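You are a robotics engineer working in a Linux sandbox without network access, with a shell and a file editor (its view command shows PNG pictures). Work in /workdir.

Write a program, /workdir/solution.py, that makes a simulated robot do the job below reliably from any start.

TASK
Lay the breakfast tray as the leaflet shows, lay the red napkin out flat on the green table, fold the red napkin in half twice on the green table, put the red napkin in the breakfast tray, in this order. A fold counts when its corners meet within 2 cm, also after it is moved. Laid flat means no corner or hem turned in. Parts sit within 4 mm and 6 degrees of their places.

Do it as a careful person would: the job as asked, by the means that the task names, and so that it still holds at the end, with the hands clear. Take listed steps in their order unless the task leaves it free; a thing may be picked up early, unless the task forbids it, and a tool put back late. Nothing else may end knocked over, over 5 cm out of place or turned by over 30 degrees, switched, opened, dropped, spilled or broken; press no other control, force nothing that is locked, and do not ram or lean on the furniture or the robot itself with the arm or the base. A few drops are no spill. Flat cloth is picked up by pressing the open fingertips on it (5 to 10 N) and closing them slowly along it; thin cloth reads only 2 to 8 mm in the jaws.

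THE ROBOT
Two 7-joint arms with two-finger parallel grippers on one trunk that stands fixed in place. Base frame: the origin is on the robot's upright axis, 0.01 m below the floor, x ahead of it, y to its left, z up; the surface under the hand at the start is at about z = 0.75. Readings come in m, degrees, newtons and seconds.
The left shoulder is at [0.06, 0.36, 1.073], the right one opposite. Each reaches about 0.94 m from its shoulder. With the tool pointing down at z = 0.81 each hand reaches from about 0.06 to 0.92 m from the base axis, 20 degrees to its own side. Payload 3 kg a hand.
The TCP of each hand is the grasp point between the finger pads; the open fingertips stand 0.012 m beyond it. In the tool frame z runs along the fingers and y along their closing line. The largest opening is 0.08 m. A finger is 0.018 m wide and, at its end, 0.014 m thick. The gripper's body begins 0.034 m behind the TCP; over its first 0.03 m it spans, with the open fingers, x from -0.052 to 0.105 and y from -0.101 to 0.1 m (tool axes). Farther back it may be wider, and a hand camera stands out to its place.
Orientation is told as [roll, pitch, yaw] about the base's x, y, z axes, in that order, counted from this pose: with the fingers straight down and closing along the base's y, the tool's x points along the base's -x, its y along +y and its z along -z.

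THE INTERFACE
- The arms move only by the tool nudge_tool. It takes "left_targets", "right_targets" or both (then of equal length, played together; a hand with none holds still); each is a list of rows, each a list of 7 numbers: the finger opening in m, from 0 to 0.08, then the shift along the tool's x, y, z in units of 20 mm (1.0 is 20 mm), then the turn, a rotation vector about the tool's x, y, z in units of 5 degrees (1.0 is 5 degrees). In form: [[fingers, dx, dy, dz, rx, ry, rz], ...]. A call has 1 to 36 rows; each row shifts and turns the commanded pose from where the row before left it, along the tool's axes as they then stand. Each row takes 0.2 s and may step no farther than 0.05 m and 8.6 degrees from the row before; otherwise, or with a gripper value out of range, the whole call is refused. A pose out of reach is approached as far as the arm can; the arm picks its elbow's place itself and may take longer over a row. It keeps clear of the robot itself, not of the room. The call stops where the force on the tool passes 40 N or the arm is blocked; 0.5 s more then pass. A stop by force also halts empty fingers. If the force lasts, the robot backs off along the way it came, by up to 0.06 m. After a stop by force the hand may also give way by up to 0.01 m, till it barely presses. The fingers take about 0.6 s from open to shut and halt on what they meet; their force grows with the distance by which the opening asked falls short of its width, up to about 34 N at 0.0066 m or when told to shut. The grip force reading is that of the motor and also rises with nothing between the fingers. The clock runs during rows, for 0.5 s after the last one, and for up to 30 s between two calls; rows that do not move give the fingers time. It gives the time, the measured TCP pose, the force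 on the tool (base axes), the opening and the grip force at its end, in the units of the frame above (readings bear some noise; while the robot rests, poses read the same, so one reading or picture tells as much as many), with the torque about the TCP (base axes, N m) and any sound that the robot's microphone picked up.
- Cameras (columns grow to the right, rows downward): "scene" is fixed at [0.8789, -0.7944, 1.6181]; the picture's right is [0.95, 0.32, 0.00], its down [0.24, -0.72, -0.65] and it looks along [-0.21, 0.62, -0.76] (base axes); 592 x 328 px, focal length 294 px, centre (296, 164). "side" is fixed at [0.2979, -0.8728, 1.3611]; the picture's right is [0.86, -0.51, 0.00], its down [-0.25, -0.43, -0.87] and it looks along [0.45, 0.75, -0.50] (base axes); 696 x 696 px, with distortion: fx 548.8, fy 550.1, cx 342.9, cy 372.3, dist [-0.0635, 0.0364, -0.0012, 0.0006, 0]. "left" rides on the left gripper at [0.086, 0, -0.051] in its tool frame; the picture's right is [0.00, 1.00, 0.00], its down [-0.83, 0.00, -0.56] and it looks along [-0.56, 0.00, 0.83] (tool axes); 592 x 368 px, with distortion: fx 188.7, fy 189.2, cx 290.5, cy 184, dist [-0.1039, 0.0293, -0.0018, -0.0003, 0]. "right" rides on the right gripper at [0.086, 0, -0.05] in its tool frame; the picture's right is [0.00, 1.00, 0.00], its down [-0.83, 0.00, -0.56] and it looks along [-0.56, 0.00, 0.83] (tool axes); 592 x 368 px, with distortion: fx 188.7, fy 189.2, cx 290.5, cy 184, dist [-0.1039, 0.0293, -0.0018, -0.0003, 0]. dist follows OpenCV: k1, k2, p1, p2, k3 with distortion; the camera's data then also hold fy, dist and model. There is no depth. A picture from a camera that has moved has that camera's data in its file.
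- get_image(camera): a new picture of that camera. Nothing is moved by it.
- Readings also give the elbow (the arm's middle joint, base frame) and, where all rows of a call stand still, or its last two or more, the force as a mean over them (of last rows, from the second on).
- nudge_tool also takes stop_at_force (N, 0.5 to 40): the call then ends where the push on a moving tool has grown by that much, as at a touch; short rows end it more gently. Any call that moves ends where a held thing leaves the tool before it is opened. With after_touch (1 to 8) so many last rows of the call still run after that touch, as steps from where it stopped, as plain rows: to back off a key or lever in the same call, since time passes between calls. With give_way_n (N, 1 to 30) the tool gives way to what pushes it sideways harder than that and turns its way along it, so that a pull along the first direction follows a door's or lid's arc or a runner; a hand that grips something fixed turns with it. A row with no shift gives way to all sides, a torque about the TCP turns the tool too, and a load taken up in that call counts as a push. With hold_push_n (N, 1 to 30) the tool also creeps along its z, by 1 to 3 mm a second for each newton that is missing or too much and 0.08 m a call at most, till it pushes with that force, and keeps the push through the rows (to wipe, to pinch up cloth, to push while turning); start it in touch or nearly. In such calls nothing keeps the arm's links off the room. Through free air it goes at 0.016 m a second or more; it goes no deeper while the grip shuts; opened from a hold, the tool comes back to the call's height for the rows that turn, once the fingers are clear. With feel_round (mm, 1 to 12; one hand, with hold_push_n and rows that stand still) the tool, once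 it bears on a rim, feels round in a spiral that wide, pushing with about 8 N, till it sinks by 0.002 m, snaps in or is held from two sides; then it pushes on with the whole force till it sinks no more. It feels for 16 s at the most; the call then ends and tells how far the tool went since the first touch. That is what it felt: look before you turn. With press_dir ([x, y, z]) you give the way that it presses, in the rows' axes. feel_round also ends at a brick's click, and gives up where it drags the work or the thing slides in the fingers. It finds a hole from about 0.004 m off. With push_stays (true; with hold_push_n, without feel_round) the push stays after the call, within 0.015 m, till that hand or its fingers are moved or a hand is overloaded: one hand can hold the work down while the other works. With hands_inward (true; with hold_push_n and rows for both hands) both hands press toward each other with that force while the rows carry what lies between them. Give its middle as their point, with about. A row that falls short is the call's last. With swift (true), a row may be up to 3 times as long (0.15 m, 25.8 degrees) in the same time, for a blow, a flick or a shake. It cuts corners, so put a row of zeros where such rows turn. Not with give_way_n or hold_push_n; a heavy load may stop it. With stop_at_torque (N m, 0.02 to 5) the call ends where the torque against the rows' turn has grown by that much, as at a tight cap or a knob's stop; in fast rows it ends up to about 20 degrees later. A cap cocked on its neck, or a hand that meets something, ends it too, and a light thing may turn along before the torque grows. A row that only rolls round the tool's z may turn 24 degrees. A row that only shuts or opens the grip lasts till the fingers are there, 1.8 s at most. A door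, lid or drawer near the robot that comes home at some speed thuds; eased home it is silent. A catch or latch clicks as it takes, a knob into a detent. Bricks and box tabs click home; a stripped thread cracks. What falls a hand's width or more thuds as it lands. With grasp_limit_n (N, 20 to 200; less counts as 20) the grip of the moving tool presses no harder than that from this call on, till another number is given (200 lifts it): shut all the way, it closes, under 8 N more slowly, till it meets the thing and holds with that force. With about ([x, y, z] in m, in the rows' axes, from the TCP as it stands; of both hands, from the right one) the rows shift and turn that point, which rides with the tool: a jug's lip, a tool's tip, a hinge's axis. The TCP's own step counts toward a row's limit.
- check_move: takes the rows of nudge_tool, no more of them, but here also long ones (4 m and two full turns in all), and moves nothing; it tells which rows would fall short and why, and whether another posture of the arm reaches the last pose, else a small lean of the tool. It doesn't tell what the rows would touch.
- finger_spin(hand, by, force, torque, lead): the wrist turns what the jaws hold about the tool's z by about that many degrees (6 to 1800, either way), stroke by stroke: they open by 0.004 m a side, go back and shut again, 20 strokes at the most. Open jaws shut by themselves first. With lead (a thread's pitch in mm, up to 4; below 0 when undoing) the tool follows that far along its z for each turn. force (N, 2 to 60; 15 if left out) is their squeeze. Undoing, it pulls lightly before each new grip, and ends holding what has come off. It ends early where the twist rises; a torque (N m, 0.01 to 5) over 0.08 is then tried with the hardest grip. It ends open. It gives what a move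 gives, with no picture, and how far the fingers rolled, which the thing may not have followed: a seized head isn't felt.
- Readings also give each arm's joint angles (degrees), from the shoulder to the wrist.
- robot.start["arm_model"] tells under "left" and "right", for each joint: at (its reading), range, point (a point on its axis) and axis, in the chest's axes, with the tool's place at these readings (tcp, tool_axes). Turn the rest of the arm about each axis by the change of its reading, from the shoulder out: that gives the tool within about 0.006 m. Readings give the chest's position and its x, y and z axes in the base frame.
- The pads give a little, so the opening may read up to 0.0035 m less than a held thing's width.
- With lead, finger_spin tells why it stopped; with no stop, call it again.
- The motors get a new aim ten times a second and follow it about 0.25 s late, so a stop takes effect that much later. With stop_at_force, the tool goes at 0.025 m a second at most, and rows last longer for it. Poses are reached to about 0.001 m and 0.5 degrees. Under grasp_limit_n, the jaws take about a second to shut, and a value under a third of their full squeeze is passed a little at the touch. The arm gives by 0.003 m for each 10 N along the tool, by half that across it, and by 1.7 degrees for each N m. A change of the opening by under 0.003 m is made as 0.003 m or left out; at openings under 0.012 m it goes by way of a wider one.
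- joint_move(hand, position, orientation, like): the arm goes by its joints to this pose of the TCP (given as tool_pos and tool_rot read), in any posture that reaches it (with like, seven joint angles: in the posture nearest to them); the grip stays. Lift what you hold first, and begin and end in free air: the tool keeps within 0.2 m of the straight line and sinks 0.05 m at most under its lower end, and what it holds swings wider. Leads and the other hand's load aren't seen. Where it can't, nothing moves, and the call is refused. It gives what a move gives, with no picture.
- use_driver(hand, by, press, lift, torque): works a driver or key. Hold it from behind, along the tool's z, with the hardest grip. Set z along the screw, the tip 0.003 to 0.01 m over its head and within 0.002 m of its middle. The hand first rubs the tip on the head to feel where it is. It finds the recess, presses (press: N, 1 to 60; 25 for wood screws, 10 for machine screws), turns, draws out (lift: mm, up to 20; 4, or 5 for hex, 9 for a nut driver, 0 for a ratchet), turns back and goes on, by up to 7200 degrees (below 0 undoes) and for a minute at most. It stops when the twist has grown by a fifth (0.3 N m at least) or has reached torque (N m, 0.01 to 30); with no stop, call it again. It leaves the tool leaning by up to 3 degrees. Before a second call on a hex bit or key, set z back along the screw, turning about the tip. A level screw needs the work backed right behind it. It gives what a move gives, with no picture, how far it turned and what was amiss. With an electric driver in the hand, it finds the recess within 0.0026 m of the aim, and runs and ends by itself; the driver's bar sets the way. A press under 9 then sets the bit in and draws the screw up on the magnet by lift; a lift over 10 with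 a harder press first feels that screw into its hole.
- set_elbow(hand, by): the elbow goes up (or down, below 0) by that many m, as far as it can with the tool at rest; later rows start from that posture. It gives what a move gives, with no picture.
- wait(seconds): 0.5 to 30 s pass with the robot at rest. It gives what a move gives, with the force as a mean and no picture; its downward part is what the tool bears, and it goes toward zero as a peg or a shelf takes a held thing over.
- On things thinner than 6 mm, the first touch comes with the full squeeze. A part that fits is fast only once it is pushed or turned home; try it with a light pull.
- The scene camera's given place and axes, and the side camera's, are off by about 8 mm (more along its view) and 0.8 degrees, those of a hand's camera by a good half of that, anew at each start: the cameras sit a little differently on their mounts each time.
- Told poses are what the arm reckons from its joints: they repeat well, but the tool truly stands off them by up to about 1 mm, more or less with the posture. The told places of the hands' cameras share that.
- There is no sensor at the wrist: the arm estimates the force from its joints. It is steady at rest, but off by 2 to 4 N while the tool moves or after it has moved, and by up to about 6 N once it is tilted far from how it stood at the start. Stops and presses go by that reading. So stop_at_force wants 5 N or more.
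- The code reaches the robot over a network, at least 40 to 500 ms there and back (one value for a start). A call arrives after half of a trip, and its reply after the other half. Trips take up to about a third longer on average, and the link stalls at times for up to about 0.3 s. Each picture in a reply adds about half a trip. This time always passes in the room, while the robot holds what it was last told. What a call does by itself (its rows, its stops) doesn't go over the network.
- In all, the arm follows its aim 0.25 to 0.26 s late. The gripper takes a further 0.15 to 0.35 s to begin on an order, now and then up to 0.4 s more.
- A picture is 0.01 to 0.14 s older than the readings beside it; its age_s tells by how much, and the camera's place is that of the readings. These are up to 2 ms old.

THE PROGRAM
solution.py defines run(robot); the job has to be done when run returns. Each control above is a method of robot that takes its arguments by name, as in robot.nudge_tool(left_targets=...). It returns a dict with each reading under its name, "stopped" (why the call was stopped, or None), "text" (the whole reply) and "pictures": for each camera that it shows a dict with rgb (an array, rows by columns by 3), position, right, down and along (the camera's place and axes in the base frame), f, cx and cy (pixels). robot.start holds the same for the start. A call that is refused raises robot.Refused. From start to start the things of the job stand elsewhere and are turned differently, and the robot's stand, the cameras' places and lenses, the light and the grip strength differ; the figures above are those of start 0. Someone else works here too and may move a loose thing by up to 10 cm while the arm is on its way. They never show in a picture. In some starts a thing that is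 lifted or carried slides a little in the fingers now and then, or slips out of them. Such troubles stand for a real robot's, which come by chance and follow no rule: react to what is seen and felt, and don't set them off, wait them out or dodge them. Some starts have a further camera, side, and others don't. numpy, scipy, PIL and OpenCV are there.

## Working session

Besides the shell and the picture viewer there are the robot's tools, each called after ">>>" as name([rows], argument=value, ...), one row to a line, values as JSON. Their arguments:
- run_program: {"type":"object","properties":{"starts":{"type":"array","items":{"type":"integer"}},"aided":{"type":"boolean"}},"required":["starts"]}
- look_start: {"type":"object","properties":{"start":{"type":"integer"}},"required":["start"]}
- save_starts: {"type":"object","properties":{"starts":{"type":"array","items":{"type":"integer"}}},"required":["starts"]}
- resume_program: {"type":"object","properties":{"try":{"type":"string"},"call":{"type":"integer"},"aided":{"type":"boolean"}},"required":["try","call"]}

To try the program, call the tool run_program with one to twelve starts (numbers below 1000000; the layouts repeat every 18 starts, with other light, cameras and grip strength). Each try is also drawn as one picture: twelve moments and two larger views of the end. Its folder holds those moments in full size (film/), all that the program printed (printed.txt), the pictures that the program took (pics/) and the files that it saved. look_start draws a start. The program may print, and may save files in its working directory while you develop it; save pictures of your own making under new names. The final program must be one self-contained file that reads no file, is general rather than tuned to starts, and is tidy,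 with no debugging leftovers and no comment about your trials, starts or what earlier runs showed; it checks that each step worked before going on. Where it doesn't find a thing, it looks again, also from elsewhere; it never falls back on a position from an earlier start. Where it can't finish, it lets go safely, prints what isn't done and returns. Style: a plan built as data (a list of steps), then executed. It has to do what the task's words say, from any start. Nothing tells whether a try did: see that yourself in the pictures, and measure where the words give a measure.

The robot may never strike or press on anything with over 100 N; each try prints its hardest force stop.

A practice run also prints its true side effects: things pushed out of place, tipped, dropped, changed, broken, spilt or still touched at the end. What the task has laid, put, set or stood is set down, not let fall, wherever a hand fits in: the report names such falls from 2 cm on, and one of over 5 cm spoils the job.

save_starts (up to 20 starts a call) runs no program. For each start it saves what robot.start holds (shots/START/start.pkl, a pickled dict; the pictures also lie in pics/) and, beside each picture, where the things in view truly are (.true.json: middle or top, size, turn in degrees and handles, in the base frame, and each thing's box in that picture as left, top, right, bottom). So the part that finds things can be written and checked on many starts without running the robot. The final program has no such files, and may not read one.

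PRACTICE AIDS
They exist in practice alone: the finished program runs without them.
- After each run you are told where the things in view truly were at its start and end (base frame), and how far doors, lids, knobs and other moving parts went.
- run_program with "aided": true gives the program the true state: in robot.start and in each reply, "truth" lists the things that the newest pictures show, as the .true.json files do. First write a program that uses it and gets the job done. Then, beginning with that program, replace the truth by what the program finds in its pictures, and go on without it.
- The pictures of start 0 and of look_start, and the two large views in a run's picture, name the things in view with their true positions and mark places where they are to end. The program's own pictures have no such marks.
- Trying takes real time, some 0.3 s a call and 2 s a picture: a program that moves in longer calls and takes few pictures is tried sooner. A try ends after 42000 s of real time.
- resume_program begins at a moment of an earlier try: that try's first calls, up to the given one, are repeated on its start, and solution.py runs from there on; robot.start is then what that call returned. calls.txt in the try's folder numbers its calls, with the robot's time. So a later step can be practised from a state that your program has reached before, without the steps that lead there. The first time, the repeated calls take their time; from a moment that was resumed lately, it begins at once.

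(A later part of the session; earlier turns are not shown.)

```bash
cd /workdir && cat src/40_world.py src/50_arms.py
```

```text
# ---------------------------------------------------------------- finding things

class Chart:
    """A level grid of cells with, for each colour, the number of views that show it there."""

    def __init__(self, views, where, half, cell):
        self.frame, self.half, self.cell = where, np.asarray(half, float), cell
        cells = np.indices(np.round(2 * self.half / cell).astype(int) + 1)
        self.points = self.point(np.moveaxis(cells, 0, -1))
        colours = [view.colours(self.points) for view in views]
        self.count = {name: np.sum([c[name] for c in colours], axis=0, dtype=np.int16) for name in colours[0]}
        self.bare = self.count["green"] > 0
        self.covered = ~self.bare & (self.count["seen"] > 0)
        nearest = np.argmin([np.where(c["seen"], norm(self.points - view.eye), np.inf)
                             for c, view in zip(colours, views)], axis=0)
        self.closest = {name: np.choose(nearest, [c[name] for c in colours]) for name in colours[0]}
        self.rgb = np.choose(nearest[..., None], [sample(view.rgb, view.project(self.points)) for view in views])
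        self.cloth = self.covered & (2 * self.count["red"] > self.count["seen"])

    def point(self, cells):
        flat = np.asarray(cells, float) * self.cell - self.half
        return placed(self.frame, np.concatenate([flat, np.zeros_like(flat[..., :1])], -1))

    def cells(self, points):
        return (placed(inverse(self.frame), points)[..., :2] + self.half) / self.cell

    def read(self, layer, points, outside=0):
        cells = np.round(self.cells(points)).astype(int)
        inside = np.clip(cells, 0, np.array(layer.shape) - 1)
        return np.where((inside == cells).all(-1), layer[inside[..., 0], inside[..., 1]], outside)

    def distance_to(self, mask):
        return ndimage.distance_transform_edt(~mask) * self.cell if mask.any() else np.ones(mask.shape)

    def depth_in(self, mask):
        """How far each cell lies inside the mask; below zero, outside."""
        return self.distance_to(~mask) - self.distance_to(mask)

    def opened(self, mask, radius):
        """The mask without whatever is narrower than twice the radius."""
        return mask & (self.distance_to(self.distance_to(~mask) > radius) <= radius + self.cell)

    def rectangle(self, mask):
        """The smallest rectangle round the mask: its frame, x along the short side, and half sizes."""
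        corners = self.point(cv2.boxPoints(cv2.minAreaRect(np.argwhere(mask).astype(np.float32))))
        short, long = sorted(np.diff(corners[:3], axis=0), key=norm)
        return level_frame(corners.mean(axis=0), wrapped(bearing(short), 0, 180)), norm([short, long]) / 2


def patches(mask):
    """The connected patches of a mask, the largest first."""
    labels, _ = ndimage.label(mask)
    sizes = np.bincount(labels.ravel())[1:]
    return [labels == k + 1 for k in np.argsort(-sizes)[:24]]


def square_of_shifts(reach, step):
    ticks = np.arange(-reach, reach + step / 2, step)
    return np.array(list(product(ticks, ticks, [0.0])))


def best_shift(views, shape, where, shifts):
    scores = support(views, shape, where, shifts)
    return scores.max(), shifted(where, np.r_[shifts[scores.argmax()], 0, 0, 0])


MOUNT_SPREAD = [0.006] * 3 + [0.5] * 3


def pad_term(view, error):
    return view, pad_outline, lambda x: inverse(view.mount.told @ shifted(np.eye(4), error(x)))


def calibrate_on_pads(views):
    """Find how far a hand's camera sits off its told place from where it shows the open fingers."""
    mount, outline = views[0].mount, pad_outline(None)
    errors = box(*[(-0.016, 0.016)] * 3, 0.0013)
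    back = inverse(mount.told)
    pixels, out = views[0].trace(placed(back, outline.points) - errors[:, None], outline.tangents @ back[:3, :3].T)
    light = np.log(np.max([view.rgb.mean(axis=2) for view in views], axis=0) + 10)
    contrast = np.minimum(sample(light, pixels + 2.5 * out) - sample(light, pixels - 2.5 * out), 0.5)
    rough = np.r_[errors[contrast.mean(axis=1).argmax()], 0, 0, 0]
    mount.error = rough + fit([pad_term(view, lambda x: rough + x) for view in views], MOUNT_SPREAD, (4, 2))
    for view in views:
        view.settle()


def calibrate_on_tray(views, tray):
    """Refine both cameras' mounts and the tray's frame together; gives the latter."""
    mounts = list({id(view.mount): view.mount for view in views}.values())
    terms = []
    for view in views:
        def error(x, mount=view.mount):
            return mount.error + x[6:].reshape(-1, 6)[mounts.index(mount)]

        def to_camera(x, view=view, error=error):
            return inverse(view.told @ shifted(np.eye(4), error(x))) @ shifted(tray, x)

        terms += [pad_term(view, error), (view, tray_outline, to_camera)]
    found = fit(terms, [0.01, 0.01, 0.01, 0, 0, 2] + MOUNT_SPREAD * len(mounts), (5, 2.5))
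    for mount, change in zip(mounts, found[6:].reshape(-1, 6)):
        mount.error = mount.error + change
    for view in views:
        view.settle()
    return shifted(tray, found)


def find_table(views, height):
    """The green table's frame and half sizes."""
    chart = Chart(views, level_frame([0.7, 0, height]), (0.7, 1.0), 0.005)
    green = patches(chart.opened(2 * chart.count["green"] > chart.count["seen"], 0.012))
    if not green or green[0].sum() * chart.cell ** 2 < 0.1:
        raise Setback("the green table is not in view")
    return chart.rectangle(green[0])


def find_tray(views, chart):
    """The tray's frame: on the table under its middle, x toward the wells."""
    found = patches(chart.opened(chart.covered & ~chart.cloth, 0.03))
    if not found:
        raise Setback("the tray is not in view")
    crosswise, _ = chart.rectangle(max(found, key=lambda patch: (chart.count["wood"][patch] > 0).sum()))
    shifts = np.vstack([square_of_shifts(0.018, 0.003) + UP * z for z in np.arange(-0.03, 0.031, 0.01)])
    _, tray = max((best_shift(views, tray_border, crosswise @ level_frame([0, 0, 0], 90 + turn), shifts)
                   for turn in (-2, 0, 2)), key=lambda result: result[0])
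    tray = refined(views, tray_border, tray, [0.02, 0.02, 0.02, 0, 0, 3], (6, 3))
    tray = max((tray, tray @ level_frame([0, 0, 0], 180)), key=lambda f: support(views, well_rims, f)[0])
    if support(views, tray_border, tray)[0] < 0.3:
        raise Setback("the tray is not in view")
    return tray


def on_surface(part, point, direction=None):
    """The frame of a part that stands on this point or, given its top's direction, lies there."""
    if direction is None:
        return level_frame(point + UP * part.height / 2)
    return level_frame(point + UP * part.lying[1], direction, part.lying[0])


def likeness(views, part, where):
    """How well edges and colour agree with the part being in this frame, from 0 to 1."""
    colours = [view.colours(placed(where, 0.7 * part.skin)) for view in views]
    seen = sum((c["seen"] & ~c["red"]).sum() for c in colours)
    share = sum(c[part.colour].sum() for c in colours) / max(seen, 0.3 * len(part.skin))
    return support(views, part.outline, where)[0] * min(1.0, 0.3 + 2 * share)


def is_propped(views, egg):
    """Whether there is a rest, and not the bare table, round the foot of an upright egg."""
    colours = [view.colours(placed(egg, circle(0.025, 0.014 - EGG_IN_REST, 24)[0])) for view in views]
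    return np.mean([c["green"] for c in colours]) < 0.15


def best_lie(views, part, spots, fallen=False):
    """The likeliest frame of the part with its middle over one of the spots, and its likeness."""
    middle = spots.mean(axis=0)
    lies = [level_frame(middle + UP * EGG_IN_REST) if part is EGG else on_surface(part, middle)]
    if part is EGG or fallen:
        lies += [on_surface(part, middle, direction) for direction in range(0, 360, 20)]
    tried = [best_shift(views, part.outline, lie, spots - middle) for lie in lies]
    results = []
    for _, where in tried[:1] + sorted(tried[1:], key=lambda result: -result[0])[:2]:
        where = refined(views, part.outline, where, [0.004, 0.004, 0, 0, 0, 20], (3, 2, 2))
        if part is not EGG or where[2, 2] < 0.5 or is_propped(views, where):
            results.append((likeness(views, part, where) * (1 if part is EGG or where[2, 2] > 0.5 else 0.8), where))
    return max(results, key=lambda result: result[0])


def find_parts(views, places, parts, least, fallen):
    """The frames of those of the parts that show at these places, each a set of points of the ground."""
    guesses = [(*best_lie(views, part, spots, fallen), part) for part, spots in product(parts, places)]
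    frames = {}
    for score, where, part in sorted(guesses, key=lambda guess: -guess[0]):
        if score > least and part not in frames and all(norm(f[:2, 3] - where[:2, 3]) > 0.032
                                                        for f in frames.values()):
            frames[part] = where
    return frames


# ---------------------------------------------------------------- moving the arms

ROW_TIME, MAX_ROWS = 0.2, 36
SIDE = {"left": 1.0, "right": -1.0}
MIDDLE_YAW = {"left": -60.0, "right": 60.0}
WRIST_BEHIND_TCP, WRIST_OFFSET, WRIST_REACH = 0.207, 0.088, (0.235, 0.705)
# A posture is the range in which the elbow stands outward of the line to the hand, and joint angles like it.
ELBOW_UP, ELBOW_OUT = ((-0.03, 0.06), [5, 10, 5, 105, 0, 70]), ((0.08, 0.25), [-55, 35, 85, 105, -35, 80])
SQUEEZE = 21


def other(hand):
    return HANDS[1 - HANDS.index(hand)]


class Arms:
    """Moves the tools through poses given in the base frame, and takes the hands' pictures."""

    def __init__(self, robot):
        self.robot = robot
        self.state = robot.wait(seconds=0.5)
        self.aim = {hand: self.measured(hand) for hand in HANDS}
        self.gap = {hand: self.opening(hand) for hand in HANDS}
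        self.mount = {}
        for hand in HANDS:
            picture = robot.get_image(camera=hand)["pictures"][hand]
            self.mount[hand] = Mount(inverse(tool_frame(self.aim[hand])) @ camera_frame(picture))
        chest = frame(np.array(self.state["chest axes"]).T, self.state["chest position"])
        self.shoulder = {"left": placed(chest, [0.06, 0.36, 0]), "right": placed(chest, [0.06, -0.36, 0])}

    def measured(self, hand):
        return self.unwound(hand, np.r_[self.state[hand + "_tool_pos"], self.state[hand + "_tool_rot"]])

    def opening(self, hand):
        return float(np.clip(self.state[hand + "_finger_gap"], 0, OPEN))

    def shut(self, hand):
        """Shut the fingers gently; gives the width of what is between them."""
        self.jaws({hand: 0.0}, grasp_limit_n=SQUEEZE)
        return self.opening(hand)

    def force(self, hand):
        return np.array(self.state[hand + "_force"], float)

    @staticmethod
    def unwound(hand, p):
        """The pose with its yaw counted the way round that this wrist can turn."""
        return np.r_[p[:5], wrapped(p[5], MIDDLE_YAW[hand])]

    def outward(self, hand, p):
        """The level line from the shoulder to this point or pose."""
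        return at_height(p[:3] - self.shoulder[hand], 0)

    def ease(self, hand, p):
        """About how far the pose lies within the arm's range; below zero it is out of reach."""
        tool = tool_frame(p)
        pointing = tool[:3, 2]
        flange = tool[:3, 3] - WRIST_BEHIND_TCP * pointing - self.shoulder[hand]
        outward = unit(flange - (flange @ pointing) * pointing)
        stretch = norm(flange - WRIST_OFFSET * outward)
        twist = np.degrees(np.arctan2(tool[:3, 1] @ outward, -tool[:3, 0] @ outward))
        twist = abs(wrapped(twist + 45 * np.sign(MIDDLE_YAW[hand])))
        forearm = np.degrees(np.arccos(np.clip((stretch ** 2 + 0.0476) / (0.786 * stretch), -1, 1)))
        bend = angle_between(flange - WRIST_OFFSET * outward, pointing) - forearm - 12
        return min(stretch - WRIST_REACH[0], WRIST_REACH[1] - stretch, (145 - twist) / 500, (bend + 22) / 500)

    def gap_between(self, poses):
        """About how far the hands, the wrists and the forearms stay apart in these poses."""
        limbs = []
        for hand, p in poses.items():
            flange = placed(tool_frame(p), [0, 0, -WRIST_BEHIND_TCP])
            arm = level_frame(at_height(flange, 0), bearing(flange - self.shoulder[hand]))
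            limbs.append(placed(arm, np.vstack([[0, 0, 0], box((-0.36, -WRIST_OFFSET), (-0.07, 0), (0, 0), 0.05)])))
        hands = [placed(tool_frame(p), HAND_BODY) for p in poses.values()]
        return min(cdist(*hands).min(), cdist(*limbs).min() - 0.11)

    def set_elbow(self, hand, posture):
        """Undo the drift of the elbow, so that the forearms keep apart; the tool ends where it is."""
        ((least, most), joints), p = posture, self.aim[hand]
        outward = SIDE[hand] * heading(bearing(self.outward(hand, p)) + 90)
        if not least < (self.state[hand + "_elbow"] - self.shoulder[hand]) @ outward < most:
            with suppress(self.robot.Refused):
                self.state = self.robot.joint_move(hand=hand, position=p[:3].tolist(), orientation=p[3:].tolist(),
                                                   like=joints + [self.state[hand + "_joint angles"][6]])
                self.aim[hand] = self.measured(hand)

    def steps(self, paths, speed):
        """For each hand, its aim and then one pose a row along its path; the hands keep time."""
        stops = {hand: [self.aim[hand]] + [self.unwound(hand, p) for p in path] for hand, path in paths.items()}
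        legs = np.array([np.diff(way, axis=0) for way in stops.values()])
        rows = np.maximum(norm(legs[..., :3]) / (speed * ROW_TIME), abs(legs[..., 3:]).sum(-1) / 8.4)
        counts = np.maximum(np.ceil(rows.max(axis=0) - 1e-6), 1).astype(int)
        return {hand: np.vstack([way[0]] + [np.linspace(a, b, n + 1)[1:] for a, b, n in zip(way, way[1:], counts)])
                for hand, way in stops.items()}

    def rows(self, hand, poses):
        frames = [tool_frame(p) for p in poses]
        changes = [inverse(a) @ b for a, b in zip(frames, frames[1:])]
        return [np.r_[self.gap[hand], change[:3, 3] / 0.02,
                      Rotation.from_matrix(change[:3, :3]).as_rotvec(degrees=True) / 5].tolist()
                for change in changes]

    def can_follow(self, paths):
        targets = {}
        for hand, poses in self.steps(paths, 0.24).items():
            some = np.unique(np.linspace(0, len(poses) - 1, MAX_ROWS).round().astype(int))
            targets[hand + "_targets"] = self.rows(hand, poses[some])
        return "would fall short" not in self.robot.check_move(**targets)["text"]

    def follow(self, paths, speed, **options):
        """Play the paths; gives why the robot stopped on the way, or None. A small shortfall is made good."""
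        steps = self.steps(paths, speed)
        for first in range(0, len(next(iter(steps.values()))) - 1, MAX_ROWS):
            chunk = {hand: poses[first:first + MAX_ROWS + 1] for hand, poses in steps.items()}
            short = self.play(chunk, options)
            if short and not self.state["stopped"] and all(norm((self.aim[hand] - poses[-1])[:3]) < 0.06
                                                           for hand, poses in chunk.items()):
                short = self.play(self.steps({hand: poses[-1:] for hand, poses in chunk.items()}, 0.05), options)
            if self.state["stopped"] or short:
                return self.state["stopped"] or "the arm fell short"
        return None

    def play(self, steps, options):
        """Make one call of these steps; tells whether an arm fell short."""
        self.state = self.robot.nudge_tool(
            **{hand + "_targets": self.rows(hand, poses) for hand, poses in steps.items()}, **options)
        arrived = [self.take_aim(hand, poses) for hand, poses in steps.items()]
        return not all(arrived) and "out of reach" in self.state["text"]

    def take_aim(self, hand, poses):
        """Keep track of the commanded pose after a call; tells whether the tool got to the last pose."""
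        now = self.measured(hand)
        miss = now - poses[-1]
        close = norm(miss[:3]) < 0.003 and norm(miss[3:]) < 1.5 and not self.state["stopped"]
        self.aim[hand] = poses[-1] + (0.15 if close else 1.0) * miss
        return norm(miss[:3]) < 0.012 and norm(miss[3:]) < 5

    def move(self, paths, speed=0.24, **options):
        stopped = self.follow(paths, speed, **options)
        if stopped:
            raise Setback(stopped)

    def go(self, hand, *poses, speed=0.24):
        self.move({hand: poses}, speed)

    def touch(self, hand, goal, force=6, speed=0.012):
        """Move toward the goal till the tool meets something; tells whether it did."""
        return self.follow({hand: [goal]}, speed, stop_at_force=force) is not None

    def jaws(self, gaps, rows=1, pause=0, slides=None, **options):
        """After a pause of rows, bring the fingers of these hands to these openings over so many rows,
        while the hands slide that far along their closing lines."""
        targets = {}
        for hand, gap in gaps.items():
            table = np.zeros((pause + rows, 7))
            table[:, 0] = np.r_[[self.gap[hand]] * pause, np.linspace(self.opening(hand), gap, rows + 1)[1:]]
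            table[pause:, 2] = slides[hand] / rows / 0.02 if slides else 0
            targets[hand + "_targets"] = table.tolist()
        self.state = self.robot.nudge_tool(**targets, **options)
        self.gap.update(gaps)
        self.aim.update({hand: self.measured(hand) for hand in slides or ()})

    def rest(self, seconds):
        self.state = self.robot.wait(seconds=seconds)

    def look(self, hand):
        return View(self.robot.get_image(camera=hand)["pictures"][hand], self.mount[hand], self.opening(hand))
```

```bash
cd /workdir && cat src/60_bench.py src/80_cloth.py
```

```text
# ---------------------------------------------------------------- the workplace

TALL, LOW, HEAP = 0.28, 0.02, 0.07
OVER_THINGS = 0.13
STANDPOINTS = [[(0.0, 0.0, 0.34), (0.09, 0.08, 0.34)],
               [(-0.06, -0.08, 0.3), (0.12, 0.0, 0.24)],
               [(-0.05, 0.14, 0.24), (0.12, 0.15, 0.24), (0.0, -0.12, 0.34)]]


class Bench:
    """The arms, and what is known of the table and of the things on it."""

    def __init__(self, robot):
        self.robot, self.arms = robot, Arms(robot)
        self.table = self.table_half = self.tray = self.chart = self.heights = None
        self.views, self.parts, self.laid, self.tried = [], {}, set(), []
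        self.napkin, self.creases, self.last_held, self.vain_lifts = None, np.zeros(2), [], 0

    @property
    def top(self):
        return self.table[2, 3]

    def get_bearings(self):
        """Find the table and the tray, and calibrate the hands' cameras."""
        arms = self.arms
        if min(arms.gap.values()) < OPEN:
            arms.jaws(dict.fromkeys(HANDS, OPEN))
        first = [arms.look(hand) for hand in HANDS]
        scene = View(self.robot.get_image(camera="scene")["pictures"]["scene"])
        self.table, self.table_half = find_table(first + [scene], 0.75)
        views = self.look_from_above()
        for pair in zip(first, views):
            calibrate_on_pads(pair)
        self.table, self.table_half = find_table(views, self.top)
        tray = find_tray(views, Chart(views, self.table, self.table_half - 0.02, 0.003))
        views += self.look_at_tray(tray)
        self.tray = calibrate_on_tray(views, tray)
        if support(views[2:], tray_outline, self.tray)[0] < 0.3:
            raise Setback("the tray could not be measured")
        self.table, self.table_half = find_table(views[:2], self.tray[2, 3])
        self.map_table(views[:2])

    def look_from_above(self, ahead=0.0, aside=0.0, height=0.34):
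        x, y = min(self.table[0, 3] - 0.08, 0.56) + ahead, self.table[1, 3] + 0.02 + aside
        self.travel({hand: pose([x - (hand == "right") * max(ahead, 0), y + 0.24 * SIDE[hand], self.top + height],
                                0, 20) for hand in HANDS})
        return [self.arms.look(hand) for hand in HANDS]

    def look_at_tray(self, tray):
        views = []
        for point, yaw, lean in (([0.05, 0, 0.15], 0, 15), ([0.06, 0.05, 0.13], 60, 0)):
            self.arms.go("right", pose(placed(tray, point), bearing(tray[:, 0]) + yaw, lean))
            views.append(self.arms.look("right"))
        return views

    def survey(self, standpoints):
        """Look over the whole table, measure the tray and chart what stands where."""
        views = [view for standpoint in standpoints for view in self.look_from_above(*standpoint)]
        if support(views, tray_border, self.tray)[0] < 0.4:
            tray = find_tray(views, Chart(views, self.table, self.table_half - 0.02, 0.003))
            tray[2, 3] = self.top
            self.note_tray(tray)
        close = self.look_at_tray(self.tray)
        for view, part in product(close, self.laid):
            view.ignore(placed(self.parts[part], part.skin))
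        _, tray = best_shift(close, tray_outline, self.tray, square_of_shifts(0.006, 0.001))
        self.note_tray(refined(close, tray_outline, tray, [0.003, 0.003, 0, 0, 0, 1], (4, 2)))
        self.map_table(views)

    def follow_tray(self, views):
        """Measure the tray anew by what shows of its border, in case it was nudged."""
        turned = [self.tray @ level_frame([0, 0, 0], turn) for turn in range(-9, 10, 3)]
        score, tray = max((best_shift(views, tray_border, tray, square_of_shifts(0.045, 0.003)) for tray in turned),
                          key=lambda result: result[0])
        if score < 0.25:
            raise Setback("the tray is not in view")
        self.note_tray(refined(views, tray_border, tray, [0.005, 0.005, 0, 0, 0, 2], (4, 2)))
        self.map_table(self.views)

    def note_tray(self, tray):
        for part in self.laid:
            self.parts[part] = tray @ inverse(self.tray) @ self.parts[part]
        self.tray = tray

    def map_table(self, views):
        """Chart the table: how high the tray, the leaflet and other things stand on it."""
        self.views = views
        self.chart = chart = Chart(views, self.table, self.table_half - 0.012, 0.003)
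        in_tray = placed(inverse(self.tray), chart.points)[..., :2]
        self.on_tray = (abs(in_tray) < TRAY_HALF + 0.004).all(-1)
        hollow = (abs(in_tray - TRAY_BED[:2]) < TRAY_BED_HALF).all(-1)
        hollow |= np.any([norm(in_tray - well[:2]) < 0.004 for well in WELLS], axis=0)
        self.ground = np.select([hollow, self.on_tray], [TRAY_FLOOR, TRAY_TOP])
        others = ndimage.binary_fill_holes(~chart.bare & ~chart.cloth & ~self.on_tray) & ~chart.cloth
        self.tall = others & (chart.distance_to(chart.opened(others, 0.05)) < 0.025)
        leaning = np.minimum(LOW + 3.2 * chart.cell * np.cumsum(self.tall, axis=0), TALL)
        low = chart.opened(others & chart.covered & (chart.distance_to(chart.cloth) > 0.025), 0.006)
        self.fixed = np.select([self.tall, low], [leaning, LOW], self.ground)
        self.note_heights()

    def note_heights(self, without=None):
        """Make the maps of what a hand must stay above: with a narrow and with a wide berth."""
        heights = self.fixed.astype(np.float32)
        for part, where in sorted(self.parts.items(), key=lambda item: item[0] is not without):
            skin = placed(where, part.skin)
            apart = norm((self.chart.points - where[:3, 3])[..., :2]) - norm((skin - where[:3, 3])[:, :2]).max()
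            if part is not without:
                heights[apart < 0] = skin[:, 2].max() - self.top
            elif skin[:, 2].min() < self.top + 0.003:
                heights[(apart < 0.03) & ~self.tall & ~self.on_tray] = 0
        self.heights = [cv2.dilate(heights, cv2.getStructuringElement(cv2.MORPH_ELLIPSE, (n, n))) for n in (3, 7, 13)]

    def clearance(self, points, berth=0):
        return (points[..., 2] - self.top - self.chart.read(self.heights[berth], points)).min()

    def room(self, hand, p):
        """By how much the pose is within reach, and the hand's body clear of things and of the wall behind."""
        body = placed(tool_frame(p), HAND_BODY)
        return min(self.arms.ease(hand, p), self.clearance(body, 1) - 0.008, self.before_wall(body).min())

    def before_wall(self, points):
        return self.table_half[0] - 0.005 - (points - self.table[:3, 3]) @ self.table[:3, 0]

    def within_edges(self, points):
        return (self.table_half - abs(placed(inverse(self.table), points)[..., :2])).min(axis=-1)

    def reaching(self, hand, point, yaw):
        """The pose at this point with the fingers down, or leaning no more than it takes to have room there."""
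        upright, outward = pose(point, yaw), self.arms.outward(hand, point)
        if self.room(hand, upright) > 0.004:
            return upright
        poses = [pose(point, yaw, lean) for lean in sorted(range(-18, 25, 3), key=abs)]
        if point[2] > self.top + 0.09 and norm(outward) > 0.5:
            poses += [tipped(upright, outward, tilt) for tilt in range(3, 61, 3)]
        return max(poses, key=lambda p: min(self.room(hand, p), 0.006))

    def times_tried(self, p):
        """How often fingers have stood about like this of late, to no avail."""
        return sum(norm(q[:2] - p[:2]) < 0.025 and abs(wrapped(q[5] - p[5], 0, 180)) < 25 for q in self.tried)

    def aloft(self, hand, p, height):
        """The pose raised to at least this height, and moved in or out as far as the arm needs there."""
        up, outward = at_height(p, max(p[2], self.top + height)), np.r_[unit(self.arms.outward(hand, p)), 0, 0, 0]
        return max((up + by * outward for by in (0, 0.02, -0.02, 0.04, -0.04)),
                   key=lambda q: min(self.arms.ease(hand, q), 0.005))

    def route(self, hand, goal, height):
        """Up, across and down to the goal, in a bow toward the robot if something tall is in the way."""
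        start, goal = self.arms.aim[hand], self.arms.unwound(hand, goal)
        up, over = (self.aloft(hand, p, height) for p in (start, goal))
        for bow in (0.0, 0.06, 0.12, 0.2):
            back = np.r_[-bow * self.table[:3, 0], 0, 0, 0]
            way = [up, 0.8 * up + 0.2 * over + back, 0.2 * up + 0.8 * over + back, over]
            passed = np.vstack([np.linspace(a, b, 8)[1:] for a, b in zip(way, way[1:])])[2:-3]
            if self.heights is None or min(self.clearance(placed(tool_frame(p), HAND_BODY), 1) for p in passed) > 0:
                break
        return way + [goal]

    def travel(self, goals, height=OVER_THINGS, speed=0.24):
        self.arms.move({hand: self.route(hand, goal, height) for hand, goal in goals.items()}, speed)

    def parked(self, hand):
        return pose([0.36, min(0.54 * SIDE[hand], max(self.table[1, 3] + 0.6, 0.36)), self.top + 0.34])

    def send(self, hand, goal, **options):
        """Bring one hand to the goal and the other one out of its way."""
        idle = other(hand)
        if norm(self.arms.aim[idle][:2] - goal[:2]) < 0.3:
            self.travel({idle: self.parked(idle)})
        self.travel({hand: goal, idle: self.parked(idle)}, **options)


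# ---------------------------------------------------------------- seeing the napkin

NAPKIN, DIAGONAL = 0.368, 0.52
EDGE_STEP = 0.002
SQUARE_ENOUGH = 0.3

# A corner's sides are the directions in which the outline leaves it: onward and backward.
# Its squareness, from 0 to 1, is how much it looks like one of the napkin's own corners lying flat.
Corner = namedtuple("Corner", "point sides squareness")
# A quadrangle's corners are front left, back left, back right and front right; each side follows its corner.
# Its tips are the outline's farthest points toward them. The outline strays that far from its sides,
# and by its bluntness from its corners.
Quadrangle = namedtuple("Quadrangle", "corners sides tips stray bluntness")


def line_through(points):
    middle = points.mean(axis=0)
    direction = np.linalg.svd(points - middle, full_matrices=False)[2][0]
    return middle, direction * np.sign(direction @ (points[-1] - points[0]))


def crossing(first, second):
    """Where two lines meet, each a point and a direction."""
    (a, along_a), (b, along_b) = first, second
    return a + along_a * np.linalg.lstsq(np.c_[along_a, -along_b], b - a, rcond=None)[0][0]


class Sheet:
    """The napkin's outline as it shows from above."""

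    def __init__(self, bench, views):
        surface = shifted(bench.table, [0, 0, 0.002, 0, 0, 0])
        self.views = views
        self.chart = chart = Chart(views, surface, bench.table_half + 0.05, 0.002)
        red = chart.opened(chart.closest["red"] & ~chart.bare, 0.002)
        blurred = chart.closest["wood"] & (chart.distance_to(chart.bare) < 0.007) & (chart.distance_to(red) < 0.007)
        found = patches(ndimage.binary_fill_holes(~chart.opened(~(red | blurred), 0.004)))
        if not found or found[0].sum() * chart.cell ** 2 < 0.05 * NAPKIN ** 2:
            raise Setback("the napkin is nowhere to be seen")
        self.mask = found[0]
        self.openness = self.mask.sum() * (chart.cell / NAPKIN) ** 2
        self.middle = at_height(chart.points[self.mask].mean(axis=0), bench.top)
        self.edge = self.sharpened(self.traced())
        self.depth = chart.depth_in(self.mask)
        shade = np.log(chart.rgb[..., 0] + 10)
        self.creases = abs(cv2.GaussianBlur(shade, (0, 0), 1) - cv2.GaussianBlur(shade, (0, 0), 2))
        angles = angle_between(*(np.roll(self.edge, k, axis=0) - self.edge for k in (14, -14)))
        peaks = (angles == ndimage.minimum_filter1d(angles, 21, mode="wrap")) & (angles < 150)
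        corners = [self.corner_at(k) for k in np.flatnonzero(peaks)]
        self.corners = [c for c in corners if np.cross(*c.sides)[2] > 0]

    def traced(self):
        """Evenly spaced points counter-clockwise round the mask."""
        cells = cv2.findContours(self.mask.astype(np.uint8), cv2.RETR_EXTERNAL, cv2.CHAIN_APPROX_NONE)[0][0]
        loop = ndimage.gaussian_filter1d(self.chart.point(cells[:, 0, ::-1]), 1, axis=0, mode="wrap")
        run = np.r_[0, np.cumsum(norm(np.diff(loop, axis=0)))]
        return np.array([np.interp(np.arange(0, run[-1], EDGE_STEP), run, c) for c in loop.T]).T

    def sharpened(self, edge):
        """The outline moved to where the colour is midway between the napkin's and that of the ground."""
        out = np.cross(unit(np.roll(edge, -2, axis=0) - np.roll(edge, 2, axis=0)), UP)
        across = edge[:, None] + out[:, None] * np.linspace(-0.0075, 0.0075, 16)[:, None]
        r, g, _ = sample(self.chart.rgb, self.chart.cells(across)[..., ::-1]).T
        redness = (r - g) / (r + g + 10)
        share = np.clip((redness - redness[-1] + 0.005) / (abs(redness[0] - redness[-1]) + 0.01), 0, 1)
        return edge + out * 0.016 * (share.mean(axis=0)[:, None] - 0.5)

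    def corner_at(self, k):
        """The corner at this point of the outline, judged near its tip and, as that may be bent, farther off."""
        near = (norm(self.chart.points - self.edge[k]) < 0.08) & (self.depth > 0.009)
        roughness = max(np.percentile(self.creases[near], 95) - 0.015, 0) if near.any() else 0.1
        readings = []
        for first, last, trust in ((4, 24, 1.0), (18, 42, 0.75)):
            runs = [self.edge[(k + way * np.arange(first, last)) % len(self.edge)] for way in (1, -1)]
            lines = [line_through(run) for run in runs]
            meeting, sides = crossing(*lines), np.array([along for _, along in lines])
            waviness = max(norm(np.cross(run - middle, along)).max() for run, (middle, along) in zip(runs, lines))
            flaws = [(angle_between(*sides) - 90) / 18, norm(meeting - self.edge[k]) / (first * EDGE_STEP),
                     waviness / 0.006, roughness / 0.025]
            squareness = trust * np.exp(-norm(flaws) ** 2)
            if squareness > SQUARE_ENOUGH or not readings:
                readings.append(Corner(meeting if squareness > SQUARE_ENOUGH else self.edge[k], sides, squareness))
        return max(readings, key=lambda corner: corner.squareness)

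    def quadrangle(self, facing):
        """The four-sided figure closest to the outline, with its front about toward this heading."""
        rough, _ = self.chart.rectangle(self.mask)
        rough = level_frame(rough[:3, 3], wrapped(bearing(rough[:, 0]), facing, 90))
        tips = [(placed(inverse(rough), self.edge) @ heading(way)).argmax() for way in (45, 135, 225, 315)]
        starts, ends, strays = [], [], []
        for first, last in zip(tips, np.roll(tips, -1)):
            side = np.roll(self.edge, -first, axis=0)[8:max((last - first) % len(self.edge) - 8, 12)]
            middle, along = line_through(side)
            out = np.cross(along, UP)
            offsets = (side - middle) @ out
            starts.append((middle + out * np.median(offsets[:20]), along))
            ends.append((middle + out * np.median(offsets[-20:]), along))
            strays.append(abs(offsets).max())
        corners = np.array([crossing(starts[k], ends[k - 1]) for k in range(4)])
        return Quadrangle(corners, norm(np.roll(corners, -1, axis=0) - corners), self.edge[tips], max(strays),
                          cdist(corners, self.edge).min(axis=1))

    def pinch_site(self, point, yaw, gap):
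        """The place nearest to the point where both open fingertips stand on the cloth, or None."""
        sites = point + square_of_shifts(0.09, 0.002)
        footprint = box((-0.011, 0.011), (-gap / 2 - 0.013, gap / 2 + 0.013), (0, 0), 0.05)[::2]
        depths = self.chart.read(self.depth, sites[:, None] + placed(level_frame([0, 0, 0], yaw), footprint))
        sites = sites[depths.min(axis=1) > 0.003]
        return sites[norm(sites - point).argmin()] if len(sites) else None


def is_rectangle(quadrangle, length, width, tolerance):
    return max(quadrangle.stray, *abs(quadrangle.sides - [length, width] * 2)) < tolerance


def is_flat(sheet):
    """Whether the napkin lies at its full size. A corner may curl up, if it shows in full from some side."""
    corners, sides, _, stray, bluntness = sheet.quadrangle(0)
    spans = (sides[:2] + sides[2:]) / 2
    shown = sheet.chart.read(sheet.chart.count["red"], corners + 0.006 * unit(sheet.middle - corners)) > 0
    return (spans.mean() > NAPKIN - 0.006 and spans.min() > NAPKIN - 0.009 and stray < 0.012
            and (bluntness < np.where(shown, 0.015, 0.009)).all())


def look_at_napkin(bench):
    """Look down from both sides on where the napkin was last; if it isn't there, find it and look again."""
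    arms = bench.arms
    arms.gap.update(dict.fromkeys(HANDS, OPEN))
    yaw = bearing(bench.table[:, 0])
    for _ in range(3):
        if bench.napkin is None:
            views = [view for standpoint in STANDPOINTS[0] for view in bench.look_from_above(*standpoint)]
            bench.napkin = Sheet(bench, views).middle
        expected, bench.napkin = bench.napkin, None
        above = np.r_[np.clip(expected[:2], (0.4, -0.13), (0.66, 0.16)), bench.top + 0.36]
        bench.travel({hand: bench.reaching(hand, above + 0.19 * side * heading(yaw + 90), yaw - 90 * side)
                      for hand, side in SIDE.items()})
        sheet = Sheet(bench, [arms.look(hand) for hand in HANDS])
        bench.napkin = sheet.middle
        if norm(sheet.middle - expected) < 0.12:
            return sheet
    raise Setback("the napkin does not stay where it is")
```

```bash
cd /workdir && cat src/85_lift.py
```

```text
# ---------------------------------------------------------------- holding the napkin

# How far from its shoulder a hand works: high over the table, down on it, and there with room to spare.
HIGH_RANGE, LOW_RANGE, EASY_RANGE = (0.27, 0.88), (0.38, 0.82), (0.39, 0.78)
ARMS_APART = 0.018
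CLOTH_READS = (0.001, 0.02)
SPLAY = 0.02
PINCH_PUSH, RESTING_PUSH = 9, 5

# A pinch's pose is that of the open fingers on the cloth. As they shut, the one on the tool's
# +y or -y side may keep its place: then still is 1 or -1, else 0.
Pinch = namedtuple("Pinch", "pose gap still")
# How cloth is laid down: how long and wide it lies, how far the hands go while it sinks, how high they end,
# by what angle their fingers trail, and how they are to stand about its middle when they take it next.
Drape = namedtuple("Drape", "length width run height trail next_stances")


def face_to_face(distance, yaw):
    """The stance of two hands that face each other, the left one with this yaw."""
    return {hand: pose(-side * distance / 2 * heading(yaw), yaw + 90 - 90 * side) for hand, side in SIDE.items()}


def find_lanes(bench, stance, drape, facings):
    """Places to end a lay in, each after how tight it is there for the cloth and for hands that stand like this.

    The roomiest come first; above a tightness of 1, something hardly fits.
    """
    def off(mask):
        return chart.read(-chart.depth_in(mask), ends, 1)

    def least(margin, offsets):
        """For each end, the least that the margin comes to at these offsets from it."""
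        cells = np.round(offsets @ bench.table[:3, :2] / (3 * chart.cell)).astype(int)
        shape = np.zeros([2 * abs(cells).max() + 1] * 2, np.uint8)
        shape[tuple(cells.T + abs(cells).max())] = 1
        return cv2.erode(margin.astype(np.float32), shape, borderType=cv2.BORDER_REPLICATE)

    chart = bench.chart
    bench.note_heights()
    ends = chart.point(np.moveaxis(np.indices(np.array(chart.bare.shape) // 3 + 20), 0, -1) * 3 - 30)
    on_table, off_wall = 1.5 * (bench.within_edges(ends) - 0.03), 2 * bench.before_wall(ends) - 0.02
    off_things, off_tall_things = off(bench.heights[0] > 0.003), off(bench.heights[0] > 0.03)
    off_loose_things = off((bench.fixed > 0) & (chart.distance_to(bench.on_tray | bench.tall) > 0.03))
    stations = [(stance, 0, LOW_RANGE, 0.02), (stance, drape.run, HIGH_RANGE, 0.08)]
    stations += [(poses, drape.length / 2 - 0.015, EASY_RANGE, 0.01) for poses in drape.next_stances]
    lanes = []
    for facing in facings:
        lane, forward = level_frame([0, 0, 0], facing), level_frame([0, 0, 0], wrapped(facing, 0, 180))
        across = (-drape.width / 2, drape.width / 2)
        lying, swept = (placed(lane, box((0.015 - length, 0.015), across, (0, 0), 0.03))
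                        for length in (drape.length, drape.run + 0.03))
        margins = [least(on_table, lying), least(off_things, lying) - 0.01, least(off_loose_things, swept) - 0.025,
                   least(off_tall_things, swept) + 0.02]
        for (poses, back, (near, far), leeway), hand in product(stations, HANDS):
            if hand in poses:
                tool = level_frame(-back * heading(facing)) @ forward @ tool_frame(poses[hand])
                stretch = norm((ends + tool[:3, 3] - bench.arms.shoulder[hand])[..., :2])
                body = placed(tool, HAND_BODY)
                margins += [stretch - near, 1.5 * (far - stretch), least(off_tall_things, body) + leeway,
                            least(off_wall, body)]
        tightness = np.exp(-np.array(margins) / 0.015).sum(axis=0)
        tightness += 6 * (ends[..., 1] - drape.length / 2 * lane[1, 0]) ** 2
        for _ in range(3):
            end = ends.reshape(-1, 3)[tightness.argmin()]
            lanes.append((tightness.min(), np.r_[end[:2], drape.height, facing, drape.trail]))
            tightness[norm(ends - end) < 0.025] = np.inf
    return sorted(lanes, key=lambda option: option[0])


def ways_to_lay(bench, stance, drape, facings):
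    """Lanes with their drapes, the best first. A long run is worth some tightness: it opens curled corners."""
    drapes = [(cost, drape._replace(run=drape.length + more)) for cost, more in ((0, 0.13), (0.5, 0.08), (1.5, 0.03))]
    options = [(tightness + cost, lane, drape) for cost, drape in drapes
               for tightness, lane in find_lanes(bench, stance, drape, facings)]
    return [option[1:] for option in sorted(options, key=lambda option: option[0])]


def behind(place, back, height):
    return np.r_[place[:2] - back * heading(place[3])[:2], height, place[3:]]


def descent(lane, drape):
    """The places that the hands pass as they lay cloth down in this lane."""
    return [behind(lane, drape.run, drape.length + 0.025), behind(lane, drape.run - 0.01, drape.length + 0.003),
            behind(lane, drape.length - 0.03, drape.length - 0.04), behind(lane, 0.02, drape.height + 0.005), lane]


class Lift:
    """Pinches that are led as one. A place tells where their middle is: [x, y, height, heading, trail]."""

    def __init__(self, bench, pinches, facing):
        self.bench, self.arms, self.pinches = bench, bench.arms, pinches
        poses = {hand: p + np.r_[still * gap / 2 * heading(p[5] + 90), 0, 0, 0]
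                 for hand, (p, gap, still) in pinches.items()}
        middle = np.mean([p[:3] for p in poses.values()], axis=0)
        self.place = np.r_[middle - UP * bench.top, facing, 0]
        self.offsets = {hand: carried(p, inverse(level_frame(middle, facing))) for hand, p in poses.items()}
        self.way_in = {hand: [raised(pinch.pose, 0.1), pinch.pose] for hand, pinch in pinches.items()}

    def stance(self):
        """The hands' poses about their middle when they stand side by side."""
        about_turn = level_frame([0, 0, 0], self.place[3] - wrapped(self.place[3], 0, 180))
        return {hand: carried(p, about_turn) for hand, p in self.offsets.items()}

    def poses(self, place):
        motion = level_frame(place[:3] + UP * self.bench.top, place[3])
        poses = {hand: carried(p, motion) for hand, p in self.offsets.items()}
        if place[4]:
            tilt = min(place[4], np.interp(place[2], (0.02, 0.12), (0, 65)))
            return {hand: tipped(p, -heading(place[3]), tilt) for hand, p in poses.items()}
        return {hand: self.bench.reaching(hand, p[:3], p[5]) for hand, p in poses.items()}

    def paths(self, *places):
        stops = [self.place, *places]
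        passed = [self.poses(place) for a, b in zip(stops, stops[1:])
                  for place in np.linspace(a, b, int(max(norm((b - a)[:3]) / 0.1, abs(b - a)[3] / 12)) + 2)[1:]]
        return {hand: [poses[hand] for poses in passed] for hand in self.offsets}

    def lead(self, *places, speed=0.12, **options):
        self.arms.move(self.paths(*places), speed, **options)
        self.place = places[-1]

    def fits(self, *places):
        """Whether the hands have room and the arms keep clear of each other on the way through these places."""
        paths = self.paths(*places)
        passed = [dict(zip(paths, poses)) for poses in zip(*paths.values())]
        return (all(self.bench.room(hand, p) > -0.008 for poses in passed for hand, p in poses.items())
                and all(len(poses) == 1 or self.arms.gap_between(poses) > ARMS_APART for poses in passed))

    def can_pass(self, *places):
        """Whether the robot, too, finds that way possible from the posture that it has now."""
        return self.fits(*places) and self.arms.can_follow({hand: self.way_in[hand] + path
                                                            for hand, path in self.paths(*places).items()})

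    def look_closely(self, sheet):
        """The napkin's outline, measured better from not far above the pinches."""
        self.bench.travel({hand: raised(pinch.pose, 0.15) for hand, pinch in self.pinches.items()})
        return Sheet(self.bench, sheet.views + [self.arms.look(hand) for hand in self.pinches])

    def touch_down(self):
        self.arms.follow({hand: [at_height(self.arms.aim[hand], self.bench.top + FINGERTIP + 0.005)]
                          for hand in self.pinches}, 0.025, stop_at_force=7)

    def get_ready(self, posture):
        """High above the table, turn the hands as the pinches need them and park an idle one.

        Close to its shoulder, an arm presses steadily only with the elbow out.
        """
        bench, arms = self.bench, self.arms
        arms.move({hand: [bench.reaching(hand, arms.aim[hand][:3], self.pinches[hand].pose[5])
                          if hand in self.pinches else bench.parked(hand)] for hand in HANDS})
        for hand, pinch in self.pinches.items():
            arms.set_elbow(hand, posture if norm(arms.outward(hand, pinch.pose)) > 0.42 else ELBOW_OUT)

    def approach(self):
        """Set the open fingertips on the cloth."""
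        self.arms.gap.update({hand: pinch.gap for hand, pinch in self.pinches.items()})
        self.bench.travel({hand: raised(pinch.pose, 0.04) for hand, pinch in self.pinches.items()})
        self.touch_down()

    def press_and_slide(self, motions):
        """Set the fingertips on the cloth and take it along as each hand goes through its level motions."""
        arms = self.arms
        self.approach()
        self.slide_fingers({hand: arms.gap[hand] for hand in motions}, 1, 5, hold_push_n=RESTING_PUSH)
        arms.follow({hand: [carried(arms.aim[hand], motion) for motion in way] for hand, way in motions.items()},
                    0.035, hold_push_n=RESTING_PUSH)
        self.withdraw()

    def slide_fingers(self, gaps, rows, pause, **options):
        """Bring the pressing fingertips to these openings; those that are to keep their place do so."""
        slides = {hand: pinch.still * (self.arms.gap[hand] - gaps[hand]) / 2 for hand, pinch in self.pinches.items()}
        self.arms.jaws(gaps, rows, pause, slides, **options)

    def close(self, push):
        self.slide_fingers(dict.fromkeys(self.pinches, 0.0), 12, 7, hold_push_n=push, grasp_limit_n=SQUEEZE)
        self.arms.follow({hand: [raised(self.arms.aim[hand], 0.008)] for hand in self.pinches}, 0.02)

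    def take(self, push=PINCH_PUSH):
        """Press the open fingertips on the cloth, close them slowly along it and make sure that they hold it."""
        bench = self.bench
        earlier, bench.tried = bench.tried, bench.tried + [pinch.pose for pinch in self.pinches.values()]
        self.approach()
        self.close(push)
        self.way_in = {hand: [] for hand in self.pinches}
        missed = [pinch.pose for hand, pinch in self.pinches.items()
                  if not CLOTH_READS[0] < self.arms.opening(hand) < CLOTH_READS[1]]
        if missed:
            bench.tried = earlier + missed
            self.unpinch()
            self.withdraw()
            raise Setback("the fingers did not catch the napkin")

    def check(self):
        if min(self.arms.opening(hand) for hand in self.pinches) < CLOTH_READS[0]:
            raise Setback("the napkin slipped from the fingers")

    def shake(self, stroke):
        arms = self.arms
        arms.move({hand: [arms.aim[hand] + np.r_[stroke, 0, 0, 0], arms.aim[hand]] * 2 for hand in self.pinches},
                  0.74, swift=True)
        arms.rest(0.7)
        arms.aim.update({hand: arms.measured(hand) for hand in self.pinches})

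    def span(self):
        return norm((self.offsets["left"] - self.offsets["right"])[:2])

    def set_apart(self, span):
        for p in self.offsets.values():
            p[:2] = 0, np.sign(p[1]) * span / 2

    def stretch(self):
        """Move the hands apart till the cloth between them is taut, then ease it a little."""
        least = self.span()
        self.set_apart(max(least, 0.4))
        self.arms.follow(self.paths(self.place), 0.008, stop_at_force=5)
        self.set_apart(max(least, norm((self.arms.measured("left") - self.arms.measured("right"))[:3]) - 0.012))
        self.lead(self.place)

    def lay(self, lane, drape, speed):
        """Let the hanging hem graze the table, then sink while going ahead, so that the cloth trails out flat."""
        start, *onward = descent(lane, drape)
        self.bench.napkin = at_height(behind(lane, drape.length / 2, 0)[:3], self.bench.top)
        self.lead(start, speed=0.2)
        self.arms.rest(1.5)
        self.lead(*onward, speed=speed)

    def unpinch(self):
        """Loosen the fingers, then open them while they press, which smooths their pleat out."""
        self.touch_down()
        self.arms.jaws(dict.fromkeys(self.pinches, 0.012), 2)
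        self.slide_fingers({hand: pinch.gap for hand, pinch in self.pinches.items()}, 10, 5, hold_push_n=RESTING_PUSH)

    def let_go_of_hem(self):
        """Land moving back and inward, which splays the drooping corners; then open, and draw the slack out."""
        spare = self.arms.gap_between(self.poses(self.place)) - 0.015
        self.set_apart(self.span() - np.clip(spare, 0, 2 * SPLAY))
        self.lead(behind(self.place, SPLAY, FINGERTIP + 0.01), speed=0.05)
        self.unpinch()
        lane = level_frame([0, 0, 0], self.place[3])
        pulls = {hand: placed(lane, [2 * SPLAY, np.sign(p[1]) * SPLAY, 0]) for hand, p in self.offsets.items()}
        self.arms.follow({hand: [self.arms.aim[hand] + np.r_[pull, 0, 0, 0]] for hand, pull in pulls.items()}, 0.03,
                         hold_push_n=RESTING_PUSH)

    def push_over(self):
        """Open the fingers and lay the ridge that stood between them over to the front."""
        self.arms.jaws(dict.fromkeys(self.pinches, 0.03), 3)
        self.arms.follow(self.paths(behind(self.place, -0.04, 0.03)), 0.06)
        self.withdraw()

    def withdraw(self):
        self.arms.follow({hand: [raised(self.arms.aim[hand], 0.06)] for hand in self.pinches}, 0.08)
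```

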